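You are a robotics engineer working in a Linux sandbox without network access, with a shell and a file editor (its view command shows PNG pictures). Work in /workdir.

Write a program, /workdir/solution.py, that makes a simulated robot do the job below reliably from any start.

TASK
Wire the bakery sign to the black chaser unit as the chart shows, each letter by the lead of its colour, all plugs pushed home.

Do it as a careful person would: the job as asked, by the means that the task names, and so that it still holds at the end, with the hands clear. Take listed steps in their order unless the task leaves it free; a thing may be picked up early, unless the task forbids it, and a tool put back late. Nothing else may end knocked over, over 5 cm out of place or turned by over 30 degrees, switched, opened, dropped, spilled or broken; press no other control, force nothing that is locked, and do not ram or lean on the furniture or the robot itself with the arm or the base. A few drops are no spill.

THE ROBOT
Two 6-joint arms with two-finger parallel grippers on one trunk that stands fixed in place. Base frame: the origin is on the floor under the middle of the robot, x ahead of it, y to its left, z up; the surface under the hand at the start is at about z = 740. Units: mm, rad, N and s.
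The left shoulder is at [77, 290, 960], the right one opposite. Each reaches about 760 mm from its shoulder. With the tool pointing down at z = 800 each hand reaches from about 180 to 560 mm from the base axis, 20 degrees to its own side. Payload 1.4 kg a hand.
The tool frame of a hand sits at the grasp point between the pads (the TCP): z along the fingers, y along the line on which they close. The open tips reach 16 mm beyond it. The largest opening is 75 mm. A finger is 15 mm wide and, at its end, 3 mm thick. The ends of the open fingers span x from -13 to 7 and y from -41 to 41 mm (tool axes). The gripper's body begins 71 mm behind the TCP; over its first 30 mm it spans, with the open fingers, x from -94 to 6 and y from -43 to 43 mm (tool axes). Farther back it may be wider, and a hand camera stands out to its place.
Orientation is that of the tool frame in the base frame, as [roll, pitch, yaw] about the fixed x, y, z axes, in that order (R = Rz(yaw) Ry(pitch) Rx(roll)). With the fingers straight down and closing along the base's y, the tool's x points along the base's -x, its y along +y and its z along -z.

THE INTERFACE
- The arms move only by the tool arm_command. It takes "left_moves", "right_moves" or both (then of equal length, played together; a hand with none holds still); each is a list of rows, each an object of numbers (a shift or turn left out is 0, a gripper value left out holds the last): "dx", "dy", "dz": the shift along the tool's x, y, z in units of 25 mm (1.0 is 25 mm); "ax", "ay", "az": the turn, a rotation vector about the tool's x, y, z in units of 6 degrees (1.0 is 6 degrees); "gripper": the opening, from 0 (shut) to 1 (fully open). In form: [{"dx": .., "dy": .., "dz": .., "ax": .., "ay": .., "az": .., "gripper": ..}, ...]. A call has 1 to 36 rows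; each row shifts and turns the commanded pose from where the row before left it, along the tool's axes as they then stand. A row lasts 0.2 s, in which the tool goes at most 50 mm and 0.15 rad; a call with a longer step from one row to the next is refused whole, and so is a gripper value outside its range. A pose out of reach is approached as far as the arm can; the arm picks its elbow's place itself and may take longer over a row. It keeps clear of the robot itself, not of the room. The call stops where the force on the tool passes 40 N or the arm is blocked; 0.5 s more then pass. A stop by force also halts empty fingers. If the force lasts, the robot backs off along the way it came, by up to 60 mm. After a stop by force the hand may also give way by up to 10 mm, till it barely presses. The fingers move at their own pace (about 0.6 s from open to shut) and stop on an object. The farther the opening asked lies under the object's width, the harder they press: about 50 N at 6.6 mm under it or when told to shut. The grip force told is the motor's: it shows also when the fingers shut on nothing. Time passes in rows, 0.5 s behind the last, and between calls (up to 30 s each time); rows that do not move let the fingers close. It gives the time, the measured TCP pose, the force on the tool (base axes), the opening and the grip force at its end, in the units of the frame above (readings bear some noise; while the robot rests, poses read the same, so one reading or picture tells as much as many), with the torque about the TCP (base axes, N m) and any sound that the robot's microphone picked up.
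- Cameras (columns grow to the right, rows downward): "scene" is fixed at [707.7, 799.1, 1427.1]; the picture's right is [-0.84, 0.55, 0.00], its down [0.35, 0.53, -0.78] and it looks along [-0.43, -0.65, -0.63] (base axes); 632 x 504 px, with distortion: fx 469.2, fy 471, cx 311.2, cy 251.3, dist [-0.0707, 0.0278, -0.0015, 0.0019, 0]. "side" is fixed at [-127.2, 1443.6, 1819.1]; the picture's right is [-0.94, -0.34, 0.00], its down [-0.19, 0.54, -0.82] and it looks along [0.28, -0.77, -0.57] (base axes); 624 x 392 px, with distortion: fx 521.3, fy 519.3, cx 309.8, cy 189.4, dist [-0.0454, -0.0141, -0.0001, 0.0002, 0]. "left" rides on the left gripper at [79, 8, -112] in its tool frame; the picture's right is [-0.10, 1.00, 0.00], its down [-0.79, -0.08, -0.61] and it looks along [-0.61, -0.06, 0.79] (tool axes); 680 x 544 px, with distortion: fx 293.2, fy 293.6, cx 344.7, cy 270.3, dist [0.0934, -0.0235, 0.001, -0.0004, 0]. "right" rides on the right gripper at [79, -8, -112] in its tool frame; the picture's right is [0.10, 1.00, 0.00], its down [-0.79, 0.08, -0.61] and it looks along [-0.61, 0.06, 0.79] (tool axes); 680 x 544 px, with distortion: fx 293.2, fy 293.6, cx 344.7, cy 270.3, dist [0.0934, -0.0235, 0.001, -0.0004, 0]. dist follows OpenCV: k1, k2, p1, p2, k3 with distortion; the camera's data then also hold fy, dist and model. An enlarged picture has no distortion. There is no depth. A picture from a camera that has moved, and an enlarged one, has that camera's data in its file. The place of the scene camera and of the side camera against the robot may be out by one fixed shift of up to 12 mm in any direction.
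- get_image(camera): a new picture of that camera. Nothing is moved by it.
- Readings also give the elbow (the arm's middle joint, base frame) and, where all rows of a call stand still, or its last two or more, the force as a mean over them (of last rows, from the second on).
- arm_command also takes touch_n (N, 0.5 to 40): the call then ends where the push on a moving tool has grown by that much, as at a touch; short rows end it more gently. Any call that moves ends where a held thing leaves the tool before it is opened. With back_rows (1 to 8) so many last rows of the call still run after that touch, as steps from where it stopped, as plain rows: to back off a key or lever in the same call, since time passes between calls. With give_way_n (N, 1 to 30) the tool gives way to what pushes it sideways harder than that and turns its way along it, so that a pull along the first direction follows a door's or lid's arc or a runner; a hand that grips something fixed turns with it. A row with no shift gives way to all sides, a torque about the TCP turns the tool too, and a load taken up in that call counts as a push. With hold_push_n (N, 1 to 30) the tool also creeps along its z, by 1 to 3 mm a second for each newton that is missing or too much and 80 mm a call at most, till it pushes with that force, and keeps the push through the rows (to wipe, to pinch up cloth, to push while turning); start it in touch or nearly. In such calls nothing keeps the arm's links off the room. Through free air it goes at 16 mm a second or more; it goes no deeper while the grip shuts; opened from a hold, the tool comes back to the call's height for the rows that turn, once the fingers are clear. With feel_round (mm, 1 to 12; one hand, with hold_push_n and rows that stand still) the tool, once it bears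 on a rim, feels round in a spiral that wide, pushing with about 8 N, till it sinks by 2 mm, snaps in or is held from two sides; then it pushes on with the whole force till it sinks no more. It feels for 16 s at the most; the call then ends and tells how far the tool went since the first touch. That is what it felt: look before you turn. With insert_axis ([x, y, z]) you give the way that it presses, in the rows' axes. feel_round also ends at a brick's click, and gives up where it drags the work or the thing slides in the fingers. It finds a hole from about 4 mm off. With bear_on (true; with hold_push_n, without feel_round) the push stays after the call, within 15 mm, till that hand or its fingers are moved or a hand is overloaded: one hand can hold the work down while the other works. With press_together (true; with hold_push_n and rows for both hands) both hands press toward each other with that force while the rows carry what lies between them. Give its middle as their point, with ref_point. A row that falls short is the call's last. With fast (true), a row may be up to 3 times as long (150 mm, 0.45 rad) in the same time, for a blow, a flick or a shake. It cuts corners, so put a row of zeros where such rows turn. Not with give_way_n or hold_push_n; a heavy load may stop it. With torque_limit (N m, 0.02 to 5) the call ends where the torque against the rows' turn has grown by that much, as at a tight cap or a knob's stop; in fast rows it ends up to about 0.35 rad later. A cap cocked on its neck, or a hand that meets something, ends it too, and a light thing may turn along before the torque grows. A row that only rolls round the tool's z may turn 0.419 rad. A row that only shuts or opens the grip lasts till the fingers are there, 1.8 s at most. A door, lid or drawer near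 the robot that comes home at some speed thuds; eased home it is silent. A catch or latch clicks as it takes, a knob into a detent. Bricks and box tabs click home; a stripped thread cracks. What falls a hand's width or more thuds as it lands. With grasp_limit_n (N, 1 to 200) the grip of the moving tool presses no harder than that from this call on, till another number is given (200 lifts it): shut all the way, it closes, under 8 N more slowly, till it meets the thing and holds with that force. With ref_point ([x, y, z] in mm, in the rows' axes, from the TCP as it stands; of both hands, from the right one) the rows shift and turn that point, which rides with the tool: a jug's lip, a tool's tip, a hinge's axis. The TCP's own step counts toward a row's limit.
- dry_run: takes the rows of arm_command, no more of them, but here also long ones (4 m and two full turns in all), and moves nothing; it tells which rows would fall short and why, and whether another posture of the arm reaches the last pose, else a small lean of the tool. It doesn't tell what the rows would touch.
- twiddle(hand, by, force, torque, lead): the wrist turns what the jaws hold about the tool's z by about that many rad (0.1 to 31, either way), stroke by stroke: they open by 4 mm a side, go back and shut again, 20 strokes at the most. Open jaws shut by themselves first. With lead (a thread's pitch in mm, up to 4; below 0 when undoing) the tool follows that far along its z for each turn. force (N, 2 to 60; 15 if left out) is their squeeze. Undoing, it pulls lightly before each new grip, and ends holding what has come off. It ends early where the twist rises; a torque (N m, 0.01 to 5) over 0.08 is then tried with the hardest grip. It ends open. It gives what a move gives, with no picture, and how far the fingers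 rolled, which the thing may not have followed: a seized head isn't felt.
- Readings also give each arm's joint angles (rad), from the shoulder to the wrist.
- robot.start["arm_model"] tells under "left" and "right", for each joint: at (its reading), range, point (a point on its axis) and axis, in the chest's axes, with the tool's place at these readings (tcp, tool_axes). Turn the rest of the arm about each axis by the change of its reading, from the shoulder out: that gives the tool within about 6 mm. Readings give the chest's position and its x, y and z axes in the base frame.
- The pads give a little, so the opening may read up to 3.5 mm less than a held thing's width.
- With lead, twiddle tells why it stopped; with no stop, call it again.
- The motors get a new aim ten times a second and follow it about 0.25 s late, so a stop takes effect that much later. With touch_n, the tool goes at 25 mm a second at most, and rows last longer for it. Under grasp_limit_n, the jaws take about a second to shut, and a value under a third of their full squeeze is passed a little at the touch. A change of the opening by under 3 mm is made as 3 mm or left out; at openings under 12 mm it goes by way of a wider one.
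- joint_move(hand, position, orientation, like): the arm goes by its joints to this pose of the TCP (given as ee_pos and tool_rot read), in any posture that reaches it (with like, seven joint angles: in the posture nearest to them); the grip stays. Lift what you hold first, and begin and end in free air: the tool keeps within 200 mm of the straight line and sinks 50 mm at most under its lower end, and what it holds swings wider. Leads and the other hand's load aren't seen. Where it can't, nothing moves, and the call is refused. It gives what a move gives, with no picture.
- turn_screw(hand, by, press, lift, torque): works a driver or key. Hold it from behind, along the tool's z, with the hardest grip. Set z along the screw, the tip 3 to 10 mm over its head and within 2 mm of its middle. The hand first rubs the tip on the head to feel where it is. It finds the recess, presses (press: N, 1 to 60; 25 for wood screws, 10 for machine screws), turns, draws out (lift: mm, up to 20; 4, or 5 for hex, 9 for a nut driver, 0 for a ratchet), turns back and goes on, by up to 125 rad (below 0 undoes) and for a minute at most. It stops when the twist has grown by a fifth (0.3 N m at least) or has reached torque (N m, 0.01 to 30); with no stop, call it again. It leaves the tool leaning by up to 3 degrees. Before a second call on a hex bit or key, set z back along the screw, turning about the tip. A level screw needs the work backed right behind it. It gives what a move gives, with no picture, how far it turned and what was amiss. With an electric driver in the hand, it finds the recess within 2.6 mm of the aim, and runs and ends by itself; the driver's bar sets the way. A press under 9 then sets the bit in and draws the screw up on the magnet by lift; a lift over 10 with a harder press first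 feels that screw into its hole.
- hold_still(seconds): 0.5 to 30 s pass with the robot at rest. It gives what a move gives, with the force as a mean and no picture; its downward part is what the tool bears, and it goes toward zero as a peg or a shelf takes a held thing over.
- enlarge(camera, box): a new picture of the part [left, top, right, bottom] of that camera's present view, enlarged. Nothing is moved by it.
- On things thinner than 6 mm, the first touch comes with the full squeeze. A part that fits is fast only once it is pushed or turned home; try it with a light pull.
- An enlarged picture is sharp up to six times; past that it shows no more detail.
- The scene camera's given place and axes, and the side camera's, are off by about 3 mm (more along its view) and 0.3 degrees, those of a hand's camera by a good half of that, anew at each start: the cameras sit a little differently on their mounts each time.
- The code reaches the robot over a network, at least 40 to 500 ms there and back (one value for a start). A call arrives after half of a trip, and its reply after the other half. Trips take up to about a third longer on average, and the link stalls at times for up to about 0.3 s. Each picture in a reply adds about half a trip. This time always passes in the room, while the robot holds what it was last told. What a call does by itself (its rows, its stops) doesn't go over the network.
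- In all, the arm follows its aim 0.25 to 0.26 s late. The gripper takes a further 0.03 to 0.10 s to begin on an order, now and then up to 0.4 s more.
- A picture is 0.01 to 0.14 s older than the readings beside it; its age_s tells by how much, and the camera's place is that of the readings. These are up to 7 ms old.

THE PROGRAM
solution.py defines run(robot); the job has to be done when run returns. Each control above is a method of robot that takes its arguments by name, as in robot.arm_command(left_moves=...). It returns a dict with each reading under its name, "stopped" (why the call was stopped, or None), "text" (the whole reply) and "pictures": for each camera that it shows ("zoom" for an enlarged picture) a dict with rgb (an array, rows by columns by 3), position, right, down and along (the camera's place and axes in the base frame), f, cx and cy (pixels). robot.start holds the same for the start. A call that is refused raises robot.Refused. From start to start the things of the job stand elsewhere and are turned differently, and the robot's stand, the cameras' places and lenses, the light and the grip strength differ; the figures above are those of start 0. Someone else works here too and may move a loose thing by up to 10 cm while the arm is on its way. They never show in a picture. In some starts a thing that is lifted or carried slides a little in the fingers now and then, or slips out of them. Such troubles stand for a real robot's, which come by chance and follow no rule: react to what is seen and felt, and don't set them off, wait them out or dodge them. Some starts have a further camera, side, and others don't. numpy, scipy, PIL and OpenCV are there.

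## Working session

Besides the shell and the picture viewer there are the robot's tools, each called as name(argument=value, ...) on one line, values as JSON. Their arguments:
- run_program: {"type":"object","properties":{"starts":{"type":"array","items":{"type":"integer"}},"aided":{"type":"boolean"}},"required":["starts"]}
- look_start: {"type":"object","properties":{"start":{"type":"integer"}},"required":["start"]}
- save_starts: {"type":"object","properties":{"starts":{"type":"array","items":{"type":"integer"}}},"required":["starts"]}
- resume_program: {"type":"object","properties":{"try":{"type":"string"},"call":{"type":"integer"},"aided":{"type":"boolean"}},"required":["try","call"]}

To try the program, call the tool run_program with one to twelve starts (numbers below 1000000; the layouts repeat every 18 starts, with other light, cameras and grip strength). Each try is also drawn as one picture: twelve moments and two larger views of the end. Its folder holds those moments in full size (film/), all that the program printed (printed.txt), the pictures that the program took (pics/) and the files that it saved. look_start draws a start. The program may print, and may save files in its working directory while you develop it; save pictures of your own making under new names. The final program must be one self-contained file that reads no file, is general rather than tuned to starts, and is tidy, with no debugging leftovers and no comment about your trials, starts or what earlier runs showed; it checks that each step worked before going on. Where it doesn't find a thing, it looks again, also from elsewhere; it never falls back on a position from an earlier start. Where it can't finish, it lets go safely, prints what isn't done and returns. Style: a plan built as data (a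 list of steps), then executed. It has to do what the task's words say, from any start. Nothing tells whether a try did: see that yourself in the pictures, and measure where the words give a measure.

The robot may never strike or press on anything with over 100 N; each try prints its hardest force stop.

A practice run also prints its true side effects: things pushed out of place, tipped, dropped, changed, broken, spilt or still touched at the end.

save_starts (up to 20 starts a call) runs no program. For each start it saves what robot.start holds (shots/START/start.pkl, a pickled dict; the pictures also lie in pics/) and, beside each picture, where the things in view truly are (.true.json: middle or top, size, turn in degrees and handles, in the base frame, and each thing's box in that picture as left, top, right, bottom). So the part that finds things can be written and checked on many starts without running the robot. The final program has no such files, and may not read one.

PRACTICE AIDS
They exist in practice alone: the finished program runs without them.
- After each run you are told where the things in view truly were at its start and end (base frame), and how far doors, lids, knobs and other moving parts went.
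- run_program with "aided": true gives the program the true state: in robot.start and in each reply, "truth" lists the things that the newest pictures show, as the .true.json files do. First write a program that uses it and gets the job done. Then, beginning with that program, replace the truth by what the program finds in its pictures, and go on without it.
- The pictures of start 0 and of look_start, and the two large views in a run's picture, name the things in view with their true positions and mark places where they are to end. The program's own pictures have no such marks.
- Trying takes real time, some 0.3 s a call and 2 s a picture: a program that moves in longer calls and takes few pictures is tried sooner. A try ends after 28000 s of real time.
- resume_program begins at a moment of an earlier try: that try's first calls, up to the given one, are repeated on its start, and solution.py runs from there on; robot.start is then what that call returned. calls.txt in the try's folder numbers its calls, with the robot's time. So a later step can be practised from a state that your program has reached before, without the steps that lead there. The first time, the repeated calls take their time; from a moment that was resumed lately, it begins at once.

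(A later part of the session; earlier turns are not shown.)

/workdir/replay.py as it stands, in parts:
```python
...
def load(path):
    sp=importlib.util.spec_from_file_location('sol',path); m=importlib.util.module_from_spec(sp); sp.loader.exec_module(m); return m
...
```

```bash
cd /workdir && cat src/70_wire.py
```

```text
# ---------------------------------------------------------------- plugging a lead in

WALL = FIXTURES[0, 1, 0]
PIVOT_SITE = 112.0
PIVOT_REST = 24.0
# The free plug of a hanging lead is so far ahead of the hand, and meets the bench with the hand at this height.
HANG_AHEAD, HANG_HEIGHT = 57.0, 212.0
# Laid across the arm's way, the cable springs and pushes that plug toward the sign.
DRIFT = 35.0
USUAL_HOLDS = {"chaser": held(-4, 20, PIVOT_REST), "sign": held(-7, 15, -68)}
FLUSH = {"chaser": 2.2, "sign": 3.2}


class Job(Hands):
    """Plugs the leads in."""

    def __init__(self, robot):
        super().__init__(robot)
        self.sides = {}
        self.laid = {}
        self.begun = set()

    # ------------------------------------------------------------ turning a plug in the fingers

    def pivot_path(self, arm, lead, hold, tilt):
        """Poses that roll the plug against the chaser's wall until the fingers meet that wall at a tilt."""
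        y = lead.socket("chaser")[1] if ("sign", lead) in self.plugged else PIVOT_SITE * arm.side
        length = np.linalg.norm((apply(hold, X * PIN_END) - PAD)[[0, 2]])
        first = np.clip(held_angle(hold) - 55, tilt, 32)
        poses = []
        for share in np.linspace(0, 1, 5):
            slope = np.radians(np.interp(share, (0, 1), (min(90 - held_angle(hold) + first, 60), 78)))
            height = np.interp(share, (0, 1), (5 - CHASER_TOP, 3 - length)) + length * np.sin(slope)
            point = [WALL + 2 + length * np.cos(slope), y, height]
            poses.append(self.at_rig(point, 0, np.interp(share, (0, 1), (first, tilt))) @ frame(-PAD))
        return poses

    def pivot_tilt(self, arm, lead):
        """The least tilt at the wall after which an arm can bring a plug to its socket in the chaser, or None."""
        for tilt in (0, 5, 10, 15):
            path = self.pivot_path(arm, lead, held(5.5, 12, 80), tilt)
            holds = [held(-4, 20, tilt + PIVOT_REST + off) for off in (-4, 2)]
            if all(posture(arm, pose) is not None for pose in (path[0], moved(path[-1], 12 * self.rig[:3, 0]))) \
                    and all(self.spin_for(arm, "chaser", lead, hold) is not None for hold in holds):
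                return tilt
        return None

    def pivot(self, arm, lead):
        """Turns the held plug until its pin points nearly along the fingers."""
        forward, tilt = self.rig[:3, 0], self.pivot_tilt(arm, lead)
        x, y, _ = self.local(arm.pose[:3, 3])
        start = moved(self.pivot_path(arm, lead, self.hold, tilt)[0], 25 * forward + 15 * Z)
        self.go(arm, self.raised(arm, arm.pose, CRUISE), step=25)
        if ("sign", lead) not in self.plugged:
            self.go(arm, self.aloft(arm, np.array([min(x, 30), y, 250])), step=25)
        self.check_grip(arm)
        self.go(arm, self.raised(arm, start, 70), start, step=20)
        self.measure(arm, lead.colour)
        path = self.pivot_path(arm, lead, self.hold, tilt)
        self.go(arm, moved(path[0], 12 * forward), step=10)
        self.go(arm, moved(path[0], 2 * forward), step=5)
        for _ in range(2):
            self.grip(arm, 0, grasp_limit_n=1)
        self.go(arm, *path, step=3, swing=0.06, push=-np.outer([0.5, 1.5, 2, 2.5, 3], forward), point=PAD)
        log('pivoted', self.local(apply(arm.pose, PAD)), arm.width)  #dev
        self.grip(arm, 0, grasp_limit_n=200)
        away = self.raised(arm, moved(path[-1], 28 * forward + 18 * Z), -99)
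        self.go(arm, moved(path[-1], 12 * forward), away, step=8)
        self.hold = about(PAD, Y * np.radians(tilt + PIVOT_REST - held_angle(self.hold))) @ self.hold
        self.votes = -0.002 * np.minimum(np.abs(HOLD_ANGLES - held_angle(self.hold)), 25) - (HOLD_ANGLES < 5)
        self.measure(arm, lead.colour, 60)
        if held_angle(self.hold) > 52 or self.spin_for(arm, "chaser", lead, self.hold) is None:
            raise Trouble("the plug does not turn in the fingers")

    # ------------------------------------------------------------ laying out a lead's free end

    def berths(self, end, lead, directions=()):
        """Places on the bench, clear of the rig, where a lead's plug for one end may lie."""
        if end == "chaser":
            spots = [(np.array([x, y, 0]), 180) for x in range(-80, 121, 40) for y in range(-400, 401, 40)]
        else:
            spots = [(lead.socket("chaser") + reach * toward(angle), angle)
                     for reach in (125, 145, 165, 190, 215) for angle in range(-180, 180, 10)]
        for place, angle in spots:
            if ("sign", lead) in self.plugged and np.linalg.norm(place - lead.socket("sign")) > 230:
                continue
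            for direction in (angle, *directions):
                berth = self.rig @ lying(place + Z * (BODY[2] - CHASER_TOP), direction)
                if abs(wrapped(direction - angle)) < 65 and self.gap(berth, SPINE) > 22 \
                        and box_gap(self.local(apply(berth, SPINE)), BENCH).max() < 0:
                    yield berth

    def crowding(self, berth):
        """A cost for how near a lying plug is to the rig and to the leads that are in."""
        return -min(self.gap(berth, SPINE), 50) - min(self.lead_gap(self.local(apply(berth, SPINE))), 60)

    def hanging(self, arm, place, height, tilt):
        """The hand's pose with which the free plug of a hanging lead is over a place."""
        yaw = self.bearing(arm, place)
        return self.at_rig(place * [1, 1, 0] - HANG_AHEAD * toward(yaw) + Z * height, yaw, tilt)

    def landing(self, arm, lead):
        """Where an arm can lay a lead's free plug so that it can be taken for the sign, and its tilt for that, or None."""
        socket = lead.socket("chaser")
        done = {lead.colour} | {other.colour for _, other in self.plugged}
        strewn = {side for colour, side in self.sides.items() if colour not in done}
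        choices = []
        for berth in self.berths("sign", lead):
            place = self.local(berth[:3, 3])
            reach = (place - socket) * [1, 1, 0]
            free = self.lead_gap(line([socket + 0.3 * reach, place]))
            drifted = moved(berth, self.rig[:3, 0] * DRIFT * (place[1] * arm.side < 0))
            if np.linalg.norm(reach) < 140 or place[0] < 25 or free < 15 or self.gap(drifted, SPINE) < 10:
                continue
            for tilt in (25, 35, 48):
                if posture(arm, self.hanging(arm, place, HANG_HEIGHT + 25, tilt)) is not None:
                    cost = (abs(np.linalg.norm(reach) - 190) / 4 + abs(abs(heading(reach)) - 65) / 3 + tilt / 5
                            + 8 * (reach[1] * socket[1] < 0) + (np.sign(place[1]) in strewn) * max(0.0, abs(place[1]) - 200) / 2)
                    choices.append((cost + self.crowding(drifted) - min(free, 35), place, tilt, berth))
                    break
        for _, place, tilt, berth in sorted(choices, key=lambda choice: choice[0]):
            if self.option("sign", lead, berth, self.arms.values()):
                return place, tilt
        return None

    def lay_out(self, arm, lead):
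        """Lifts the lead till it hangs, lands its free plug, and draws it out toward the chaser's socket."""
        socket = lead.socket("chaser")
        place, tilt = self.landing(arm, lead) or (socket + 110 * toward(60 * np.sign(socket[1])), 48)
        log('landing', place, tilt)  #dev
        self.laid[lead] = place
        top = self.aloft(arm, np.array([40, 150 * arm.side, 300]), tilt)
        touch = self.raised(arm, self.hanging(arm, place, HANG_HEIGHT - 4, tilt), 0)
        self.go(arm, self.raised(arm, arm.pose, CRUISE), top, step=25)
        self.go(arm, self.raised(arm, touch, 290), step=16)
        self.check_grip(arm)
        mouth = self.mouth("chaser", lead, self.spin_for(arm, "chaser", lead, self.hold))
        over = self.raised(arm, mouth @ frame(X * -PIN_END) @ inv(self.hold), 100)
        away = self.rig[:3, :3] @ unit((socket - place) * [1, 1, 0])
        sinking = [frame(touch[:3, 3] + out * away - down * Z, between(touch, over, down / 150)[:3, :3])
                   for out, down in ((40, 40), (85, 80))]
        self.go(arm, touch, *(self.raised(arm, pose, 0) for pose in sinking), over, step=12)

    # ------------------------------------------------------------ putting a held plug into its socket

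    def mouth(self, end, lead, spin=0.0):
        """A socket's mouth, with x pointing in; spin is the hand's yaw over the chaser and its roll at the sign."""
        if end == "chaser":
            return self.rig @ frame(lead.socket(end), turn(Z * np.radians(spin)) @ np.array([-Z, Y, X]).T)
        return self.rig @ frame(lead.socket(end), turn(X * np.radians(spin)))

    def spin_for(self, arm, end, lead, hold):
        """The spin of a way into a socket that the arm can manage with this hold, or None."""
        if end == "chaser":
            spins = self.bearing(arm, lead.socket(end)) + np.array([0, -15, 15, -30, 30, -45, -60]) * arm.side
        else:
            spins = np.array([0, -12, -24, 12]) * arm.side
        for spin in spins:
            mouth = self.mouth(end, lead, spin)
            home, outside = (mouth @ frame(X * -gap) @ inv(hold) for gap in (BODY[0], PIN_END + 20))
            if self.fits(arm, home, push=mouth[:3, 0] * SHOVES[end][3][0], gap=0.5) and self.fits(arm, outside):
                return spin
        return None

    def insert(self, arm, end, lead, by_ear):
        """Feels for the socket with the pin and pushes the plug in. Tells whether it got there, by the snap or by the depth."""
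        spin = self.spin_for(arm, end, lead, self.hold)
        if spin is None:
            raise Trouble("the %s arm has no way to the socket" % arm.name)
        pin = Pin(self, arm, self.mouth(end, lead, spin))
        way = line(self.local([arm.pose[:3, 3], pin.at(-20)[:3, 3]]))
        clear = self.lead_gap(way) > 30 and way[0, 0] > 0
        self.travel(arm, pin.at(-20), height=60 if end == "chaser" else 30 if clear else 150, step=20)
        self.sight(self.look(arm))
        pin.mouth = self.mouth(end, lead, spin)
        log('insert', arm.name, end, 'spin %.0f' % spin)  #dev
        self.begun.add((end, lead))
        inside = False
        try:
            inside = pin.seek(SHOVES[end]) and (pin.snapped or not by_ear)
        finally:
            if not inside and self.hold is not None:
                pin.back_off()
        if inside:
            self.leave(pin, end, lead)
        return inside

    def leave(self, pin, end, lead):
        """Lets go of a plug that is home."""
        self.plugged.add((end, lead))
        self.begun.discard((end, lead))
        pin.ease()
        self.let_go(pin.arm)

    def seat(self, arm, end, lead, spread):
        """Brings a held plug, whose angle is known within a spread, home."""
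        if end == "chaser" and ("sign", lead) not in self.plugged:
            self.lay_out(arm, lead)
        for attempt in range(3):
            self.measure(arm, lead.colour, 20 if attempt else spread)
            if self.insert(arm, end, lead, by_ear=attempt < 2):
                return
            self.stand_off(arm, end)
        self.begun.discard((end, lead))
        raise Trouble("the plug does not go in")

    # ------------------------------------------------------------ a plug at its socket

    def overlook(self, end, lead, aside):
        """Brings a camera to where it sees a socket from the side, and gives that camera's fitted view."""
        y = np.sign(lead.socket(end)[1])
        place, tilt = ([-60, 40 * y + aside, 125], 24) if end == "chaser" else ([55, 110 * y + aside, 170], 10)
        pose = self.at_rig(place, 0, tilt)
        arms = self.nearest_first(apply(self.rig, lead.socket(end)))
        arm = next((arm for arm in arms if posture(arm, pose) is not None), arms[0])
        pose = self.raised(arm, pose, 0)
        if apart(arm.pose, pose)[0] > 15:
            self.make_way(arm)
            self.travel(arm, pose, 160, step=40, grip=75)
        view = self.look(arm)
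        self.sight(view)
        return view

    def standing(self, end, lead):
        """How far (mm) the plug at a socket stands out of it, or None if no plug of the lead is there."""
        steps = np.array(list(product(np.arange(-12, 3.1, 0.5), (-1.5, 0, 1.5), (-1.5, 0, 1.5))))
        plugs = [self.mouth(end, lead, spin) @ frame(X * -BODY[0]) for spin in range(0, 90, 15)]
        fits = []
        for aside in (0, -60, 60):
            view = self.overlook(end, lead, aside)
            zoom = self.look_at(view.arm, plugs[0], 14)
            zoom.pose = view.pose @ inv(view.told) @ zoom.told
            tinted = tint(zoom, lead.colour, shaded=end == "chaser")
            scores = np.array([match_plug(zoom, tinted, plug, steps @ plug[:3, :3].T, 1.0, -BODY[0] - 1) for plug in plugs])
            scores = scores.max(0) - 0.025 * (steps[:, 1:] ** 2).sum(1)
            fits.append((scores.max(), -steps[scores.argmax(), 0]))
            log('standing', end, lead.colour, aside, 'marks', len(getattr(view, 'marks', ())), '%.2f out %.1f' % fits[-1], steps[scores.argmax(), 1:])  #dev
            if fits[-1][0] > 0.55 and fits[-1][1] < FLUSH[end]:
                return fits[-1][1]
        score, out = max(fits)
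        return out if score > 0.45 else max(out, PIN - 2) if score > 0.25 else None

    def retake(self, end, lead, out):
        """Takes hold of a plug that stands so far out of its socket, and gives its pin."""
        hold = USUAL_HOLDS[end]
        for arm in self.nearest_first(apply(self.rig, lead.socket(end))):
            spin = self.spin_for(arm, end, lead, hold)
            if spin is not None:
                break
        else:
            raise Trouble("no hand has room at the plug")

        def pose(back):
            droop = 0.6 * out if end == "sign" else 0.0
            return moved(self.mouth(end, lead, spin) @ frame(X * -(BODY[0] + out)) @ inv(hold) @ frame(Z * -back), Z * -droop)

        self.make_way(arm)
        self.travel(arm, self.within_reach(arm, pose(35)), 160, step=30, grip=28)
        self.sight(self.look(arm))
        self.go(arm, pose(12), pose(0), step=7)
        self.settle(arm, pose(0), within=1.2, degrees=2, tries=2)
        self.grip(arm, 0, grasp_limit_n=200)
        self.hold, self.widths, self.votes[:] = hold, BODY_WIDTHS, 0
        self.check_grip(arm)
        pin = Pin(self, arm, self.mouth(end, lead, spin))
        pin.face = pin.tip[0] + out - PIN
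        return pin

    def redo(self, pin, end, lead):
        """Draws a plug out of its socket and puts it in again."""
        pin.back_off()
        self.stand_off(pin.arm, end)
        self.measure(pin.arm, lead.colour, 20)
        self.seat(pin.arm, end, lead, 20)

    def mend(self, end, lead, out):
        """Sends home a plug that stands in its socket."""
        pin = self.retake(end, lead, out)
        if out < PIN - 2:
            pin.push_home(pin.tip[1:], SHOVES[end])
        if pin.snapped or out < 3.5:
            self.leave(pin, end, lead)
        else:
            self.redo(pin, end, lead)

    def lay_anew(self, lead):
        """Takes a lead off the chaser and puts it back, so that its free plug is laid out afresh."""
        STATS.append('(anew)')  #dev
        self.plugged.remove(("chaser", lead))
        self.begun.add(("chaser", lead))
        self.redo(self.retake("chaser", lead, 0.0), "chaser", lead)

    def stand_off(self, arm, end):
        """Moves a held plug from its socket to where it shows against the bench."""
        pose = moved(arm.pose, self.rig[:3, :3] @ ([60, 0, 10] if end == "chaser" else [-20, 0, 0]))
        self.go(arm, self.within_reach(arm, pose), step=12)

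    # ------------------------------------------------------------ one end of a lead

    def option(self, end, lead, plug, arms, skews=(0,)):
        """One of some arms and a way of taking a lying plug from which it can be brought to its socket, or None."""
        goal = plug[:3, 3] if end == "chaser" else apply(self.rig, lead.socket(end))
        takes = {}
        for arm, skew in sorted(product(arms, skews), key=lambda way: np.linalg.norm(goal - way[0].base) + 7 * abs(way[1])):
            if skew not in takes:
                takes[skew] = self.roomy(plug, [take._replace(skew=skew) for take in TAKES[end]
                                                if take.opening > 24 + abs(skew) / 5 or not skew])[:12]
            for take in takes[skew]:
                hold = as_held(inv(self.grasp(plug, take)) @ plug)
                if self.can_take(arm, plug, take) and (end == "chaser" or self.spin_for(arm, end, lead, hold) is not None):
                    return arm, take
        return None

    def lookouts(self, end, lead):
        """Places from which to look for a lead's loose plug, the likeliest first."""
        first = [self.laid[lead][:2] - (25, 0)] if lead in self.laid else []
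        if end == "chaser" and ("sign", lead) not in self.plugged:
            side = np.sign(first[0][1] or 1) if first else self.sides.get(lead.colour, 1)
            places = [(-45, 335), (20, 210), (-45, 430), (110, 380), (-45, 0), (-45, -335), (40, -210), (120, 0)]
            return first + [(x, out * side) for x, out in places]
        y = lead.socket("chaser")[1]
        return first + [(x, y + np.sign(y) * out) for x, out in ((60, 60), (0, 200), (60, -110), (-70, 0), (120, 190))]

    def find(self, end, lead):
        """The loose plugs of a lead, as they are found."""
        found = []
        fixed = [lead.socket(end) for end in ("chaser", "sign") if (end, lead) in self.plugged]

        def wanted(plug):
            return all(apart(plug, other)[0] > 30 for other in found) \
                and all(np.linalg.norm(self.local(plug[:3, 3]) - socket) < 320 for socket in fixed)

        for place in self.lookouts(end, lead):
            for plug in self.survey(place, lead.colour, wanted):
                found.append(plug)
                yield plug
                if len(found) + len(fixed) == 2:
                    return

    def shift(self, end, lead, plugs, arms):
        """Moves a plug that can't be taken for its socket as it lies to a free place where it can."""
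        for plug in plugs:
            takes = [(arm, take) for take in self.roomy(plug, ANY_TAKE)[:120] for arm in self.nearest_first(plug[:3, 3])]
            takes = list(islice(((arm, take) for arm, take in takes if self.can_take(arm, plug, take)), 4))

            def cost(berth):
                distance, angle = apart(berth, plug)
                return abs(distance - 50) / 3 + angle / 3 - min(self.room_at(berth), 25) + self.crowding(berth)

            directions = heading(self.rig[:3, :3].T @ plug[:3, 0]) + np.array([0, -30, 30, -70, 70, -120, 120])
            berths = sorted(self.berths(end, lead, directions) if takes else [], key=cost)[:200]
            for twists, berth in product(((0, -18, 18), (0,)), berths):
                arm, take = next(((arm, take) for arm, take in takes if self.can_take(arm, berth, take)), (None, None))
                if take and all(self.option(end, lead, berth @ lying((0, 0, 0), twist), arms) for twist in twists):
                    log('shift', arm.name, take, 'to', pd(self, berth), twists)  #dev
                    STATS.append('s')  #dev
                    self.pick(arm, lead.colour, plug, take)
                    self.set_down(arm, self.grasp(berth, take))
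                    self.laid[lead] = self.local(berth[:3, 3])
                    return
        raise Trouble("the plug lies where no hand can move it")

    def put_down(self, arm, end, lead):
        """Lays a held plug at the nearest free place."""
        def cost(berth):
            return np.linalg.norm((berth - arm.pose)[:2, 3]) / 4 + self.crowding(berth) - min(self.local(berth[:3, 3])[0], 40) / 2

        takes = [Take(-1, tilt, 0, 8, 30) if held_angle(self.hold) > 0 else Take(1, tilt + 35, 0, 8, 30) for tilt in (-10, 5)]
        for berth in sorted(self.berths(end, lead), key=cost):
            for take in takes:
                if self.can_take(arm, berth, take):
                    self.set_down(arm, self.grasp(berth, take), CRUISE)
                    self.laid[lead] = self.local(berth[:3, 3])
                    return

    def arms_for(self, end, lead):
        """The arms that may take a lead's plug to one of its sockets."""
        arms = [arm for arm in self.arms.values() if end == "sign" or self.pivot_tilt(arm, lead) is not None]
        if end == "chaser" and ("sign", lead) not in self.plugged:
            return [arm for arm in arms if self.landing(arm, lead)] or arms
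        return arms

    def folded(self, lead, plug):
        """Whether a free plug points back to the chaser, so that its cable would come between the fingers."""
        return unit((plug[:3, 3] - apply(self.rig, lead.socket("chaser")))[:2]) @ plug[:2, 0] < -0.35

    def plug_in(self, end, lead, move_first):
        """One go at a socket. It may end with the plug only moved to a better place."""
        out = self.standing(end, lead) if (end, lead) in self.begun else None
        self.begun.discard((end, lead))
        if out is not None:
            return self.mend(end, lead, out)
        arms = self.arms_for(end, lead)
        plugs, option = [], None
        for plug in self.find(end, lead):
            plugs.append(plug)
            option = self.option(end, lead, plug, arms, SKEWS[end])
            if option:
                break
        if not plugs:
            self.begun.add((end, lead))
            raise Trouble("no loose plug of this colour is to be seen")
        if end == "sign" and self.folded(lead, plugs[-1]):
            return self.lay_anew(lead)
        if option is None or move_first:
            return self.shift(end, lead, plugs[-1:] if option else sorted(plugs, key=lambda plug: plug[0, 3]), arms)
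        arm, take = option
        log('take', arm.name, take)  #dev
        self.pick(arm, lead.colour, plugs[-1], take)
        if end == "chaser":
            self.pivot(arm, lead)
        return self.seat(arm, end, lead, 20 if end == "chaser" else 0)
```

```bash
cd /workdir && cat src/80_run.py dev.py ew3.py sub.py cp.py
```

```text
# ---------------------------------------------------------------- the plan

Step = namedtuple("Step", "name action arguments", defaults=[()])


class Wiring(Job):
    """The steps of the job."""

    def __init__(self, robot):
        super().__init__(robot)
        self.leads = []

    def learn_rig(self):
        for arm in self.arms.values():
            self.park(arm)
        first = self.find_rig()
        for arm in sorted(self.arms.values(), key=lambda arm: arm is not first):
            self.tour(arm)
            self.park(arm)

    def read_chart(self):
        for (x, y, z), tilt in (((70, 0, 260), 72), ((110, 60, 280), 68)):
            for arm in self.nearest_first(self.rig[:3, 3]):
                self.make_way(arm)
                self.travel(arm, self.raised(arm, self.at_rig([x, y * arm.side, z], 0, tilt), 0), step=45)
                self.leads = chart_leads(self.zoom(arm, apply(self.rig @ CHART, CORNERS * (260, 160, 0))), self.rig)
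                if self.leads:
                    return
        raise Trouble("the chart can't be read")

    def spot_leads(self):
        """Notes on which side each lead lies."""
        best = dict.fromkeys(COLOURS, 0.5)
        for x, y in ((-45, 335), (20, 210)):
            for side in SIDE.values():
                view = self.look_from((x, y * side))
                for colour in (colour for colour in COLOURS if best[colour] < 0.9):
                    for score, plug in self.likely_plugs(view, colour)[:1]:
                        if score > best[colour]:
                            best[colour], self.sides[colour] = score, np.sign(self.local(plug[:3, 3])[1])
            if min(best.values()) > 0.7:
                break
        log('sides', self.sides, best)  #dev

    def recover(self, lead):
        """Lays down whatever a hand still holds."""
        end = "sign" if ("chaser", lead) in self.plugged else "chaser"
        for arm in self.arms.values():
            try:
                if self.hold is not None and self.widths[0] < arm.width < self.widths[1]:
                    self.put_down(arm, end, lead)
            finally:
                if arm.width < 16:
                    self.let_go(arm)

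    def wire(self, end, lead):
        """Has goes at a socket until its plug is home."""
        misses = 0
        for go in range(10 if end == "sign" else 7):
            if end == "sign" and ("chaser", lead) not in self.plugged:
                raise Trouble("its other end is not in")
            try:
                if end == "sign" and go == 5:
                    self.lay_anew(lead)
                self.plug_in(end, lead, move_first=misses % 3 == 2)
                misses = 0
            except Exception as trouble:
                print("%s: %s" % (lead.task(end), trouble))
                log('TROUBLE', trouble if isinstance(trouble, Trouble) else _tb.format_exc())  #dev
                STATS.append('T')  #dev
                misses += 1
                self.recover(lead)
            if (end, lead) in self.plugged:
                return
        raise Trouble("it did not come off in several goes")

    def inspect(self):
        """Looks at every plug that went in, and strikes off those that are no longer home."""
        for end, lead in sorted(self.plugged):
            out = self.standing(end, lead)
            if out is None or out >= FLUSH[end]:
                print("%s: the plug does not look home" % lead.task(end))
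                self.plugged.remove((end, lead))
                self.begun.add((end, lead))

    def withdraw(self):
        for arm in self.arms.values():
            self.rest(arm)

    def open_ends(self):
        """The sockets that lack their plug, from the middle of the chaser outward: plugs are turned beside its ends."""
        def rank(lead):
            arm = self.arms["left" if self.sides.get(lead.colour, 1) > 0 else "right"]
            socket = lead.socket("chaser")
            return abs(socket[1]), -np.linalg.norm(apply(self.rig, socket) - arm.base)

        return [(end, lead) for lead in sorted(self.leads, key=rank) for end in ENDS if (end, lead) not in self.plugged]


def survey_plan(job):
    return [Step("find the chaser and the sign", job.learn_rig),
            Step("read the chart", job.read_chart),
            Step("find the leads", job.spot_leads)]


def wiring_plan(job):
    return [Step(lead.task(end), job.wire, (end, lead)) for end, lead in job.open_ends()] \
        + [Step("check the plugs", job.inspect)]


def execute(job, step):
    """Carries out one step of a plan and tells whether it worked."""
    log('=====', step.name, 't=%.0f' % REC.time)  #dev
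    STATS.append(' %s%s:' % (step.arguments[1].colour[0], step.arguments[0][0].upper()) if step.arguments else '')  #dev
    try:
        step.action(*step.arguments)
    except Exception as trouble:
        print("Could not %s: %s" % (step.name, trouble))
        log('FAILED', trouble if isinstance(trouble, Trouble) else _tb.format_exc())  #dev
        return False
    return True


def run(robot):
    job = Wiring(robot)
    globals()['JOB'] = job  #dev
    if not all(execute(job, step) for step in survey_plan(job)):
        print("Not done: no lead is plugged in.")
        return
    for _ in range(3):
        for step in wiring_plan(job):
            execute(job, step)
        if not job.open_ends():
            break
    execute(job, Step("take the hands away", job.withdraw))
    undone = [lead.task(end) for end, lead in job.open_ends()]
    print("Not done: " + "; ".join(undone) if undone else "All twelve plugs are home.")

# ---- development only
import pickle, time as _time, traceback as _tb
np.set_printoptions(precision=1, suppress=True, linewidth=200)
_LOG = []
RESUME = None
def log(*a):
    _LOG.append('%4d ' % len(REC.calls) + ' '.join(('%.2f' % x if isinstance(x, float) else str(x)) for x in a))
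def _pack(r):
    r = dict(r)
    if r.get('pictures'): r['pictures'] = {c: dict(p, rgb=None, png=cv2.imencode('.png', p['rgb'])[1]) for c, p in r['pictures'].items()}
    return r
def _unpack(r):
    r = dict(r)
    if r.get('pictures'): r['pictures'] = {c: dict(p, rgb=cv2.imdecode(p['png'], 1)) for c, p in r['pictures'].items()}
    return r
class Recorder:
    def __init__(s, robot):
        s._r = robot; s.start = robot.start; s.Refused = robot.Refused; s.calls = []; s.old = []; s.time = 0
        if RESUME:
            d = pickle.load(open('/workdir/runs/%s/rec.pkl' % RESUME[0], 'rb')); s.start = d['start']; s.old = d['calls'][:RESUME[1]]
        s.truth = s.start.get('truth')
    def __getattr__(s, name):
        def call(**k):
            if len(s.calls) < len(s.old):
                n, k, r = s.old[len(s.calls)]
                assert n == name, 'replay diverged at %d: %s, not %s' % (len(s.calls) + 1, name, n)
                s.calls.append((n, k, r)); r = _unpack(r)
            else:
                r = getattr(s._r, name)(**k)
                s.calls.append((name, k, _pack(r)))
            if r.get('truth') and r.get('pictures'): s.truth = r['truth']
            if 'time' in r: s.time = r['time']
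            if r.get('stopped'): log('   [stopped: %s]' % r['stopped'])
            for line in r.get('text', '').split('\n'):
                if 'time' in r and line.split(':')[0] not in ('time', 'chest position', 'chest axes', 'stopped') and not line.startswith(('left_', 'right_', 'hardest press', 'stops so far', 'stopped in')) and 'joints allow' not in line: log('   [%s]' % line[:300])
            return r
        return call
    def save(s):
        pickle.dump(dict(start=s.start, calls=s.calls), open('rec.pkl', 'wb'))
        open('log.txt', 'w').write('\n'.join(_LOG) + '\n')
def wrap(fn):
    def run(robot):
        rec = Recorder(robot); globals()['REC'] = rec
        try: fn(rec)
        except Exception:
            log(_tb.format_exc()); print(_tb.format_exc()[-600:])
        finally: rec.save()
    return run
def true_plugs(colour):
    return sorted([t for t in REC.truth if t['name'] == colour + ' barrel plug'], key=lambda t: t['centre'][0])
def box_round(view, point, mm):
    uv = view.pixels(point); half = max(57, mm * view.lens[0, 0] / np.linalg.norm(point - view.pose[:3, 3]))
    return [uv[0] - half, uv[1] - half * .8, uv[0] + half, uv[1] + half * .8]
def zoom(c, arm, point, mm):
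    v = View(REC.start['pictures'][arm.name]); v.pose = arm.pose @ arm.eye @ arm.seat
    b = np.clip(box_round(v, np.array(point, float), mm), 0, [679, 543, 679, 543])
    return c.look(arm, b)
def aim(arm, eye, at, up=Z):
    """tool pose whose camera is at eye and looks at a point (12 degrees above the fingertips in the picture)"""
    z = unit(np.array(at, float) - eye); x = unit(np.cross(up, z)); y = np.cross(z, x)
    return frame(eye, np.array([x, y, z]).T) @ frame((0, 0, 0), turn(X * -0.35)) @ inv(arm.eye)
def st(arm, tag=''):
    p = arm.pose; e = Rotation.from_matrix(p[:3, :3] @ np.diag([-1., 1, -1])).as_euler('ZYX', degrees=True)
    log(tag, arm.name, p[:3, 3], e * [1, -1, 1], 'F', arm.force, 'w', arm.width)
def hd(H): return 'c %s g %.1f' % (H[:3, 3], held_angle(H))
def pd(c, P): Q = inv(c.rig) @ P; return 'rig %s h %.0f' % (Q[:3, 3], heading(Q[:3, 0]))
def truth_rig(c, colour):
    return [np.round(apply(inv(c.rig), t['centre'])) for t in true_plugs(colour)] if REC.truth else None
def begin(robot):
    c = Job(robot)
    for a in c.arms.values(): c.park(a)
    first = c.find_rig()
    for a in [first] + [a for a in c.arms.values() if a is not first]:
        c.tour(a); c.park(a)
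    return c, c.arms['left'], c.arms['right']

def tr(c, colour):
    c.robot.get_image(camera='scene')
    return ['%s %s' % (np.round(c.local(t['centre'])), t.get('turn_deg', t.get('turn', ''))) for t in true_plugs(colour)]
def tt(c, colour, cam='scene'):
    c.robot.get_image(camera=cam)
    log('   truth', [(t['centre'], t['tilt'], t['yaw']) for t in true_plugs(colour)])
STATS = []
final_run = run
def whole(robot):
    try: final_run(robot)
    finally: print(''.join(STATS)); log(''.join(STATS))

# practice: lay leads anew, and mend plugs that are home
DONE = set(); K = lambda: int(abs(REC.start['left_ee_pos'][0]) * 10) % 2
_plug_in = Job.plug_in
def plug_in(self, end, lead, move_first):
    if end == 'sign' and lead not in DONE and lead.output % 2 == K():
        DONE.add(lead); self.lay_anew(lead)
    return _plug_in(self, end, lead, move_first)
Job.plug_in = plug_in
_inspect = Wiring.inspect
def inspect(self):
    _inspect(self)
    if 'i' in DONE: return
    DONE.add('i')
    for end, lead in sorted(self.plugged):
        if (lead.output + 3 * (end == 'sign')) % 4 == K():
            self.plugged.remove((end, lead)); self.begun.add((end, lead))
Wiring.inspect = inspect
run = wrap(whole)
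def sub(path, old, new, count=1):
    s=open(path).read(); assert old in s, (path, old); open(path,'w').write(s.replace(old,new,count))
def block(path, start, end, new):
    s=open(path).read(); a=s.index(start); b=s.index(end,a+1) if end else len(s); open(path,'w').write(s[:a]+new+s[b:])
"""cp.py cols width RUN:call,call-call ... -> v/m.png"""
import pickle,cv2,sys,glob,montage
ims=[];tags=[]
for spec in sys.argv[3:]:
    run,calls=spec.split(':'); a,b=run.split('_') if '_' in run else (run,'')
    d=pickle.load(open(glob.glob('runs/%s_start%s/rec.pkl'%(a,b or '*'))[0],'rb'))
    for c in calls.split(','):
        for i in range(int(c.split('-')[0]),int(c.split('-')[-1])+1):
            r=d['calls'][i-1][2]
            for cam,p in (r.get('pictures') or {}).items():
                ims.append(cv2.cvtColor(cv2.imdecode(p['png'],1),cv2.COLOR_RGB2BGR)); tags.append('%s:%d %s'%(run,i,cam))
montage.montage(ims,'v/m.png',int(sys.argv[1]),int(sys.argv[2]),tags)
```

```bash
cd /workdir && ls runs | tail -12; grep -n "TROUBLE" -B14 -A3 runs/037_start20/log.txt | head -150
```

```text
035_start2
035_start4
035_start5
035_start8
036_start13
036_start16
036_start17
036_start19
037_start20
037_start23
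037_start3
037_start6
166- 488 pivoted [ 49.4 112.8   3.6] 12.70
167- 491 in hand 0.64 c [-5.2  0.7 21.5] g 15.1 tip [ 0.8  0.5 43.7] guess c [-2.   1.  22.1] g 24.0
168- 491 landing [ 95.  264.5 -29.6] 25
169- 495 in hand 0.75 c [-7.9  1.2 25.2] g 34.7 tip [ 5.2  1.3 44.1] guess c [-5.2  0.7 21.5] g 15.1
170- 497 insert left chaser spin -49
171- 502 face: last 1.1 light 1.6 pressed 2.5 [ 8.  -1.5] [ 2.5  7.1 -2.1] [-0.9  2.7 13.3]
172- 505 peck [0.  1.8] landed [-0.7  1.1] gain 2.2 [ 4.7 -0.4 -0.4]
173- 506    shove 13: depth 3.8 [ 5.3 -1.5  1.5] 11.90
174- 507    shove 17: depth 4.5 [ 6.1 -0.3  0.9] 11.90
175- 508    shove 21: depth 5.8 [ 7.3 -1.2  1.5] 11.90
176- 509    shove 25: depth 6.7 [8.3 0.1 2.1] 11.90
177- 510    [heard: snap]
178- 510    shove 29: depth 8.6 [10.1  0.6  2.6] 11.90
179- 513 ===== plug the green lead into letter B t=1051
180: 519 TROUBLE the plug has left the fingers
181- 519 FAILED its other end is not in
182- 519 ===== plug the orange lead into output 6 t=1061
183- 522 survey right orange [('0.95', 'rig [ -49.4 -287.3  -29.6] h -177'), ('0.85', 'rig [ 253.5 -304.2  -29.6] h -3'), ('0.46', 'rig [ 197.  -300.2  -29.6] h 12')] []
--
233- 651    shove 29: depth 8.3 [ 7.9 -0.9  0.4] 11.90
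234- 652    shove 32: depth 8.1 [ 7.7 -1.5  1.2] 11.90
235- 655 ===== plug the red lead into letter A t=1326
236- 658 standing sign red 0 marks 1 1.00 out -1.5 [0. 0.]
237- 664    shove 13: depth 11.3 [11.3  0.9  0.9] 11.90
238- 665    shove 16: depth 11.1 [11.1 -0.8  0.9] 11.90
239- 666    shove 19: depth 11.0 [11.   1.   0.5] 11.90
240- 667    shove 21: depth 11.1 [11.1  0.6  1.3] 11.90
241- 668    [stopped: stopped in row 27 (left hand): the arm was blocked; the commanded pose is now the measured one]
242- 668    shove 22: depth 10.6 [10.7  1.5  1.4] 11.90
243- 669    [stopped: stopped in row 15 (left hand): the force on the tool passed its limit at 40 N (the readings are from after the stop); the commanded pose is now the measured one]
244- 669    shove 23: depth 10.6 [10.6  1.4  0.9] 11.90
245- 672 ===== plug the green lead into output 1 t=1377
246- 675 standing chaser green 0 marks 7 0.94 out -0.5 [0.  1.5]
247: 681 TROUBLE the plug has left the fingers
248- 685 survey left green [('0.97', 'rig [106.9 244.7 -29.6] h 93')] [array([-2., 98., 13.]), array([106., 243., -29.])]
249- 685 take left Take(way=-1, tilt=-10, roll=0, back=10.5, opening=30, skew=0)
250- 687 close look 1.00 q 0.84 rig [108.3 242.4 -29.8] h 92 moved [ 1.5 -2.3 -0.2]
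251- 692 shut 12.40 off [-0.4 -0.4 -0.2]
252- 698 in hand 0.50 c [ 4.4  0.6 11.9] g 79.8 tip [27.   0.7 16. ] guess c [ 5.3  0.  13.2] g 79.9
253- 703 pivoted [ 48.7 112.6   6.2] 12.70
254- 706 in hand 0.75 c [-7.9  0.9 24.1] g 29.7 tip [ 3.5  0.9 44.1] guess c [-2.7  0.  19.9] g 24.0
255- 706 landing [ 95.  264.5 -29.6] 25
256- 710 in hand 0.71 c [-6.4  1.1 23.9] g 30.3 tip [ 5.2  1.  43.8] guess c [-7.9  0.9 24.1] g 29.7
257- 712 insert left chaser spin -34
258- 717 face: last -11.7 light -10.3 pressed -4.9 [11.  17.6] [-4.9  8.7 16.1] [ 3.3 -2.2  8.1]
259: 719 TROUBLE something holds the plug back
260- 726 standing chaser green 0 marks 7 0.94 out -1.0 [0.  1.5]
261- 733    shove 13: depth 10.1 [10.1 -0.9 -0.8] 12.20
262- 734    shove 17: depth 10.2 [10.3 -0.1 -0.8] 12.20
--
279- 771    shove 17: depth 8.8 [11.1 -0.5  2.2] 11.90
280- 776 survey left green [('0.99', 'rig [ 38.3 145.1 -29.6] h -78')] [array([-2., 99., 13.]), array([ 39., 143., -29.])]
281- 784    [heard: pop]
282- 787 in hand 0.79 c [-3.6  1.9 19.8] g 25.3 tip [ 6.2  1.4 40.6] guess c [-4.  0. 20.] g 24.0
283- 787 landing [ 95.  264.5 -29.6] 25
284- 791 in hand 0.79 c [-2.   0.6 20.4] g 25.3 tip [ 7.9  0.6 41.2] guess c [-3.6  1.9 19.8] g 25.3
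285- 793 insert left chaser spin -19
286- 798 face: last 1.7 light 2.0 pressed 2.3 [8.4 0.1] [ 2.3  8.2 -1. ] [-3.5  0.9 14.1]
287- 801 peck [0.  1.5] landed [-0.4 -0.6] gain 1.8 [ 4.1  0.1 -1.4]
288- 802    [heard: snap]
289- 802    shove 13: depth 9.0 [11.  -0.5 -0.7] 11.90
290- 807 survey left green [('0.98', 'rig [ 43.7 136.2 -29.6] h -60')] [array([-1., 98., 13.]), array([ 43., 134., -29.])]
291- 807 shift left Take(way=1, tilt=45, roll=0, back=12, opening=22, skew=-15) to rig [ 80.3 195.8 -29.6] h 10 (0, -18, 18)
292- 809 close look 0.89 q 0.86 rig [ 44.9 134.8 -29.2] h 120 moved [ 1.2 -1.5  0.4]
293: 809 TROUBLE the plug is not where it was
294- 811 survey left green [('0.97', 'rig [ 43.9 136.5 -29.6] h -60')] [array([-1., 98., 13.]), array([ 43., 134., -29.])]
295- 811 shift left Take(way=1, tilt=45, roll=-15, back=12, opening=22, skew=0) to rig [ 80.3 195.8 -29.6] h 10 (0, -18, 18)
296- 813 close look 0.89 q 0.61 rig [ 46.9 135.3 -29.6] h 131 moved [ 3.  -1.2  0. ]
297: 813 TROUBLE the plug is not where it was
298- 815 survey left green [('0.97', 'rig [ 43.8 136.4 -29.6] h -60')] [array([-1., 98., 13.]), array([ 43., 134., -29.])]
299- 815 shift left Take(way=1, tilt=45, roll=0, back=12, opening=22, skew=-15) to rig [ 80.3 195.8 -29.6] h 10 (0, -18, 18)
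300- 817 close look 0.92 q 0.83 rig [ 44.9 134.4 -29.2] h 120 moved [ 1.1 -2.1  0.4]
301: 817 TROUBLE the plug is not where it was
302- 825    [heard: pop]
303- 828 in hand 0.71 c [-4.5  0.6 21.7] g 27.2 tip [ 6.1  0.4 42.1] guess c [-4.  0. 20.] g 24.0
304- 828 landing [ 95.  264.5 -29.6] 25
```

```bash
cd /workdir && grep -n "TROUBLE" -B10 -A3 runs/037_start6/log.txt | head -120; for r in runs/035_* runs/037_*; do tail -1 $r/log.txt; done
```

```text
133- 377    shove 13: depth 9.0 [11.4  1.7 -0.4] 12.10
134- 380 ===== plug the green lead into output 1 t=738
135- 383 survey right green [('0.88', 'rig [  23.2 -278.4  -29.6] h -174'), ('0.48', 'rig [ 298.5 -289.2  -29.6] h -171')] [array([  34., -281.,  -29.]), array([ 340., -290.,  -30.])]
136- 384 close look 1.00 q 0.92 rig [  22.3 -277.4  -29.6] h -174 moved [-0.9  1.  -0. ]
137- 384 take right Take(way=-1, tilt=-10, roll=0, back=10.5, opening=30, skew=0)
138- 386 close look 1.00 q 0.87 rig [  22.  -276.8  -29.7] h -175 moved [-0.3  0.6 -0. ]
139- 390 shut 12.60 off [ 0.   0.5 -0.8]
140- 396 in hand 0.60 c [ 5.7  0.  10.5] g 80.1 tip [28.3 -0.1 14.4] guess c [ 5.1  0.  12.4] g 80.2
141- 401 pivoted [  47.2 -111.6    3.5] 12.80
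142- 404 in hand 0.73 c [-3.9  0.3 19.8] g 9.6 tip [-0.   0.4 42.5] guess c [-0.3  0.  18.7] g 24.0
143: 404 TROUBLE the plug does not turn in the fingers
144- 410 survey right green [('0.98', 'rig [  84.6 -260.8  -29.6] h 156'), ('0.95', 'rig [ 110.4 -167.3  -29.6] h -159')] [array([  95., -262.,  -26.]), array([ 121., -171.,  -24.])]
145- 410 take right Take(way=-1, tilt=-10, roll=0, back=10.5, opening=30, skew=0)
146- 412 close look 1.00 q 0.90 rig [  83.3 -259.6  -29.6] h 156 moved [-1.3  1.2  0. ]
147- 416 shut 12.60 off [ 0.8 -0.6  0.3]
148- 422 in hand 0.72 c [ 8.7 -0.1 11.9] g 80.2 tip [31.4 -0.2 15.8] guess c [ 5.9  0.  13.6] g 80.3
149- 427 pivoted [  48.7 -112.7    4.7] 12.80
150- 430 in hand 0.72 c [-2.9 -0.5 19.7] g 7.7 tip [ 0.2 -0.6 42.5] guess c [ 0.2 -0.1 22.1] g 24.0
151: 430 TROUBLE the plug does not turn in the fingers
152- 436 survey right green [('0.97', 'rig [  77.9 -149.3  -29.6] h -177'), ('0.96', 'rig [  78.5 -231.   -29.6] h 120')] [array([  89., -153.,  -26.]), array([  90., -233.,  -27.])]
153- 436 shift right Take(way=-1, tilt=15, roll=0, back=5, opening=26, skew=0) to rig [  80.  -200.   -29.6] h -177 (0, -18, 18)
154- 438 close look 1.00 q 0.97 rig [  76.1 -149.6  -27. ] h -177 moved [-1.8 -0.3  2.7]
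 560  yC:.17 yS:.13 bC:.17 bS:..21 wC:....21 wS:sTsTs.13 rC:.27 rS:.13 gC:..17 gS:.13 oC:.21 oS:.19
 531  yC:.21 yS:.13 bC:.17 bS:..19 wC:.17 wS:...16 rC:.13 rS:.16 gC:.17 gS:s.19 oC:.21 oS:.21
 552  yC:.13 yS:..16 bC:.17 bS:..19 wC:..17 wS:..16 rC:.13 rS:.16 gC:s.17 gS:.16 oC:.13 oS:.19
 612  yC:.17 yS:..13 bC:.21 bS:..19 wC:.17 wS:..23!...............19 rC:.17 rS:.13 gC:s.13 gS:.16 oC:.21 oS:..19
 551  bC:.17 bS:..16 yC:.17 yS:.16 wC:.13 wS:sTsTsTs.13 rC:.17 rS:.19 gC:.17 gS:.13 oC:.17 oS:.19
 507  bC:..17 bS:.13 yC:..13 yS:.13 wC:..17 wS:.16 rC:.13 rS:.13 gC:.17 gS:.16 oC:.13 oS:..13
1453  yC:.17 yS:(anew).13.16 bC:.17 bS:...............16 wC:.13 wS:(anew).17.13 rC:..13 rS:.16 gC:s.29 gS:(anew)T oC:...21 oS:..16 wC:32! rS:23! gC:TT32! gS:(anew).17(anew).13sTsTsT(anew)..13(anew).17(anew).13(anew).17(anew).17(anew).17 oS:23! gS:(anew).17(anew).17(anew).13(anew).17(anew)..13(anew).13(anew).17(anew).17(anew).13(anew).17(anew).13
 684  bC:.17 bS:(anew).25.19 yC:.17 yS:.13 wC:.25 wS:.16 rC:.21 rS:(anew).21.13 gC:.17 gS:.16 oC:.17 oS:(anew).13.13 yS:23! rC:32! oC:28!
 738  yC:.17 yS:(anew).17.13 bC:.13 bS:.13 wC:.13 wS:(anew).13..16 rC:.17 rS:.13 gC:s.25 gS:(anew).21.16 oC:.13 oS:.19 wC:32! rS:23! gC:32! oS:23!
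 786  yC:.17 yS:.16 bC:.17 bS:(anew).17.16 wC:.17 wS:..13 rC:.13 rS:(anew).13.13 gC:TTs.17 gS:.13 oC:.17 oS:(anew).17........23!.13 yS:23! rC:30! oC:32!
```

```bash
cd /workdir && python3 - <<'E'
import pickle
d=pickle.load(open('runs/037_start20/rec.pkl','rb'))
for i in list(range(508,520))+list(range(674,682))+list(range(726,734)):
    n,k,r=d['calls'][i-1]
    print(i,n,{a:(b if not a.endswith('moves') else len(b)) for a,b in k.items()}, r.get('left_ee_pos'), r.get('left_tool_rot'), r.get('left_grip_width'), r.get('left_grasp_force'), r.get('left_ft_force'), r.get('heard'))
E
python3 cp.py 3 520 037_20:495,516,674,675,678,729
```

```text
508 arm_command {'left_moves': 20} [371.0, 203.0, 804.3] [3.138, 0.613, 2.246] 11.9 60.3 [-5.4, 1.8, 5.6] None
509 arm_command {'left_moves': 22} [371.9, 203.4, 803.1] [3.121, 0.623, 2.23] 11.9 60.1 [3.8, -0.5, -1.3] None
510 arm_command {'left_moves': 25} [372.6, 203.0, 801.4] [3.114, 0.616, 2.224] 11.9 59.9 [1.1, -3.4, -4.0] snap
511 arm_command {'left_moves': 1} [373.0, 203.0, 801.4] [3.122, 0.618, 2.228] 11.9 60.3 [-5.0, -1.9, -0.4] None
512 arm_command {'left_moves': 2} [369.0, 204.0, 800.0] [3.136, 0.603, 2.237] 24.0 0.1 [-1.7, -0.9, -0.9] None
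513 arm_command {'left_moves': 5} [370.1, 204.8, 844.3] [-3.136, 0.595, 2.246] 24.0 0.0 [-0.2, -0.9, -3.5] None
514 arm_command {'left_moves': 12} [358.9, 198.4, 837.0] [3.135, 0.427, 2.77] 27.8 0.0 [1.2, -0.2, 3.0] None
515 get_image {'camera': 'left'} None None None None None None
516 arm_command {'left_moves': 8} [372.5, 195.8, 802.0] [3.133, 0.421, 2.771] 27.8 0.1 [-5.4, 1.8, 2.5] None
517 arm_command {'left_moves': 2} [371.1, 193.7, 802.6] [3.135, 0.412, 2.766] 27.8 0.0 [-5.0, 2.8, 1.0] None
518 arm_command {'left_moves': 2} [374.2, 194.7, 801.9] [3.134, 0.422, 2.771] 27.8 0.1 [-0.4, -0.6, 2.3] None
519 arm_command {'left_moves': 2, 'grasp_limit_n': 200} [375.9, 194.1, 802.2] [3.135, 0.429, 2.772] 16.2 60.3 [-3.3, 1.3, 1.0] None
674 get_image {'camera': 'left'} None None None None None None
675 enlarge {'camera': 'left', 'box': [395, 101, 476, 221]} None None None None None None
676 arm_command {'left_moves': 10} [368.5, 198.9, 832.2] [3.131, 0.456, 2.777] 27.5 0.0 [-0.8, -1.0, 2.1] None
677 get_image {'camera': 'left'} None None None None None None
678 arm_command {'left_moves': 8} [380.6, 190.0, 801.4] [3.14, 0.449, 2.77] 27.5 0.0 [-6.0, 2.2, 1.7] None
679 arm_command {'left_moves': 2} [377.2, 191.8, 800.8] [3.133, 0.435, 2.767] 27.5 0.0 [4.2, -0.4, -2.0] None
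680 arm_command {'left_moves': 2} [371.8, 194.4, 801.0] [3.133, 0.412, 2.766] 27.5 0.1 [5.2, -1.6, -3.2] None
681 arm_command {'left_moves': 2, 'grasp_limit_n': 200} [371.9, 194.9, 800.9] [3.135, 0.412, 2.768] 15.9 59.7 [2.2, -1.1, 0.3] None
726 enlarge {'camera': 'left', 'box': [383, 108, 459, 222]} None None None None None None
727 arm_command {'left_moves': 10} [360.6, 198.9, 831.1] [3.133, 0.419, 2.777] 27.8 0.0 [-0.8, -0.3, 2.9] None
728 get_image {'camera': 'left'} None None None None None None
729 arm_command {'left_moves': 8} [375.2, 192.3, 804.2] [3.14, 0.412, 2.766] 27.8 0.3 [-5.5, 1.4, 4.6] None
730 arm_command {'left_moves': 2} [375.1, 194.5, 801.8] [3.129, 0.424, 2.768] 27.8 0.0 [1.3, -1.4, -0.5] None
731 arm_command {'left_moves': 2} [373.2, 193.1, 801.5] [3.131, 0.421, 2.764] 27.8 0.1 [2.0, -0.6, 1.6] None
732 arm_command {'left_moves': 2, 'grasp_limit_n': 200} [371.9, 193.2, 801.4] [3.133, 0.417, 2.763] 12.4 59.7 [1.4, -0.6, -0.1] None
733 arm_command {'left_moves': 8} [371.8, 193.2, 801.4] [3.129, 0.417, 2.766] 12.2 59.7 [2.7, -1.0, 1.9] None
```

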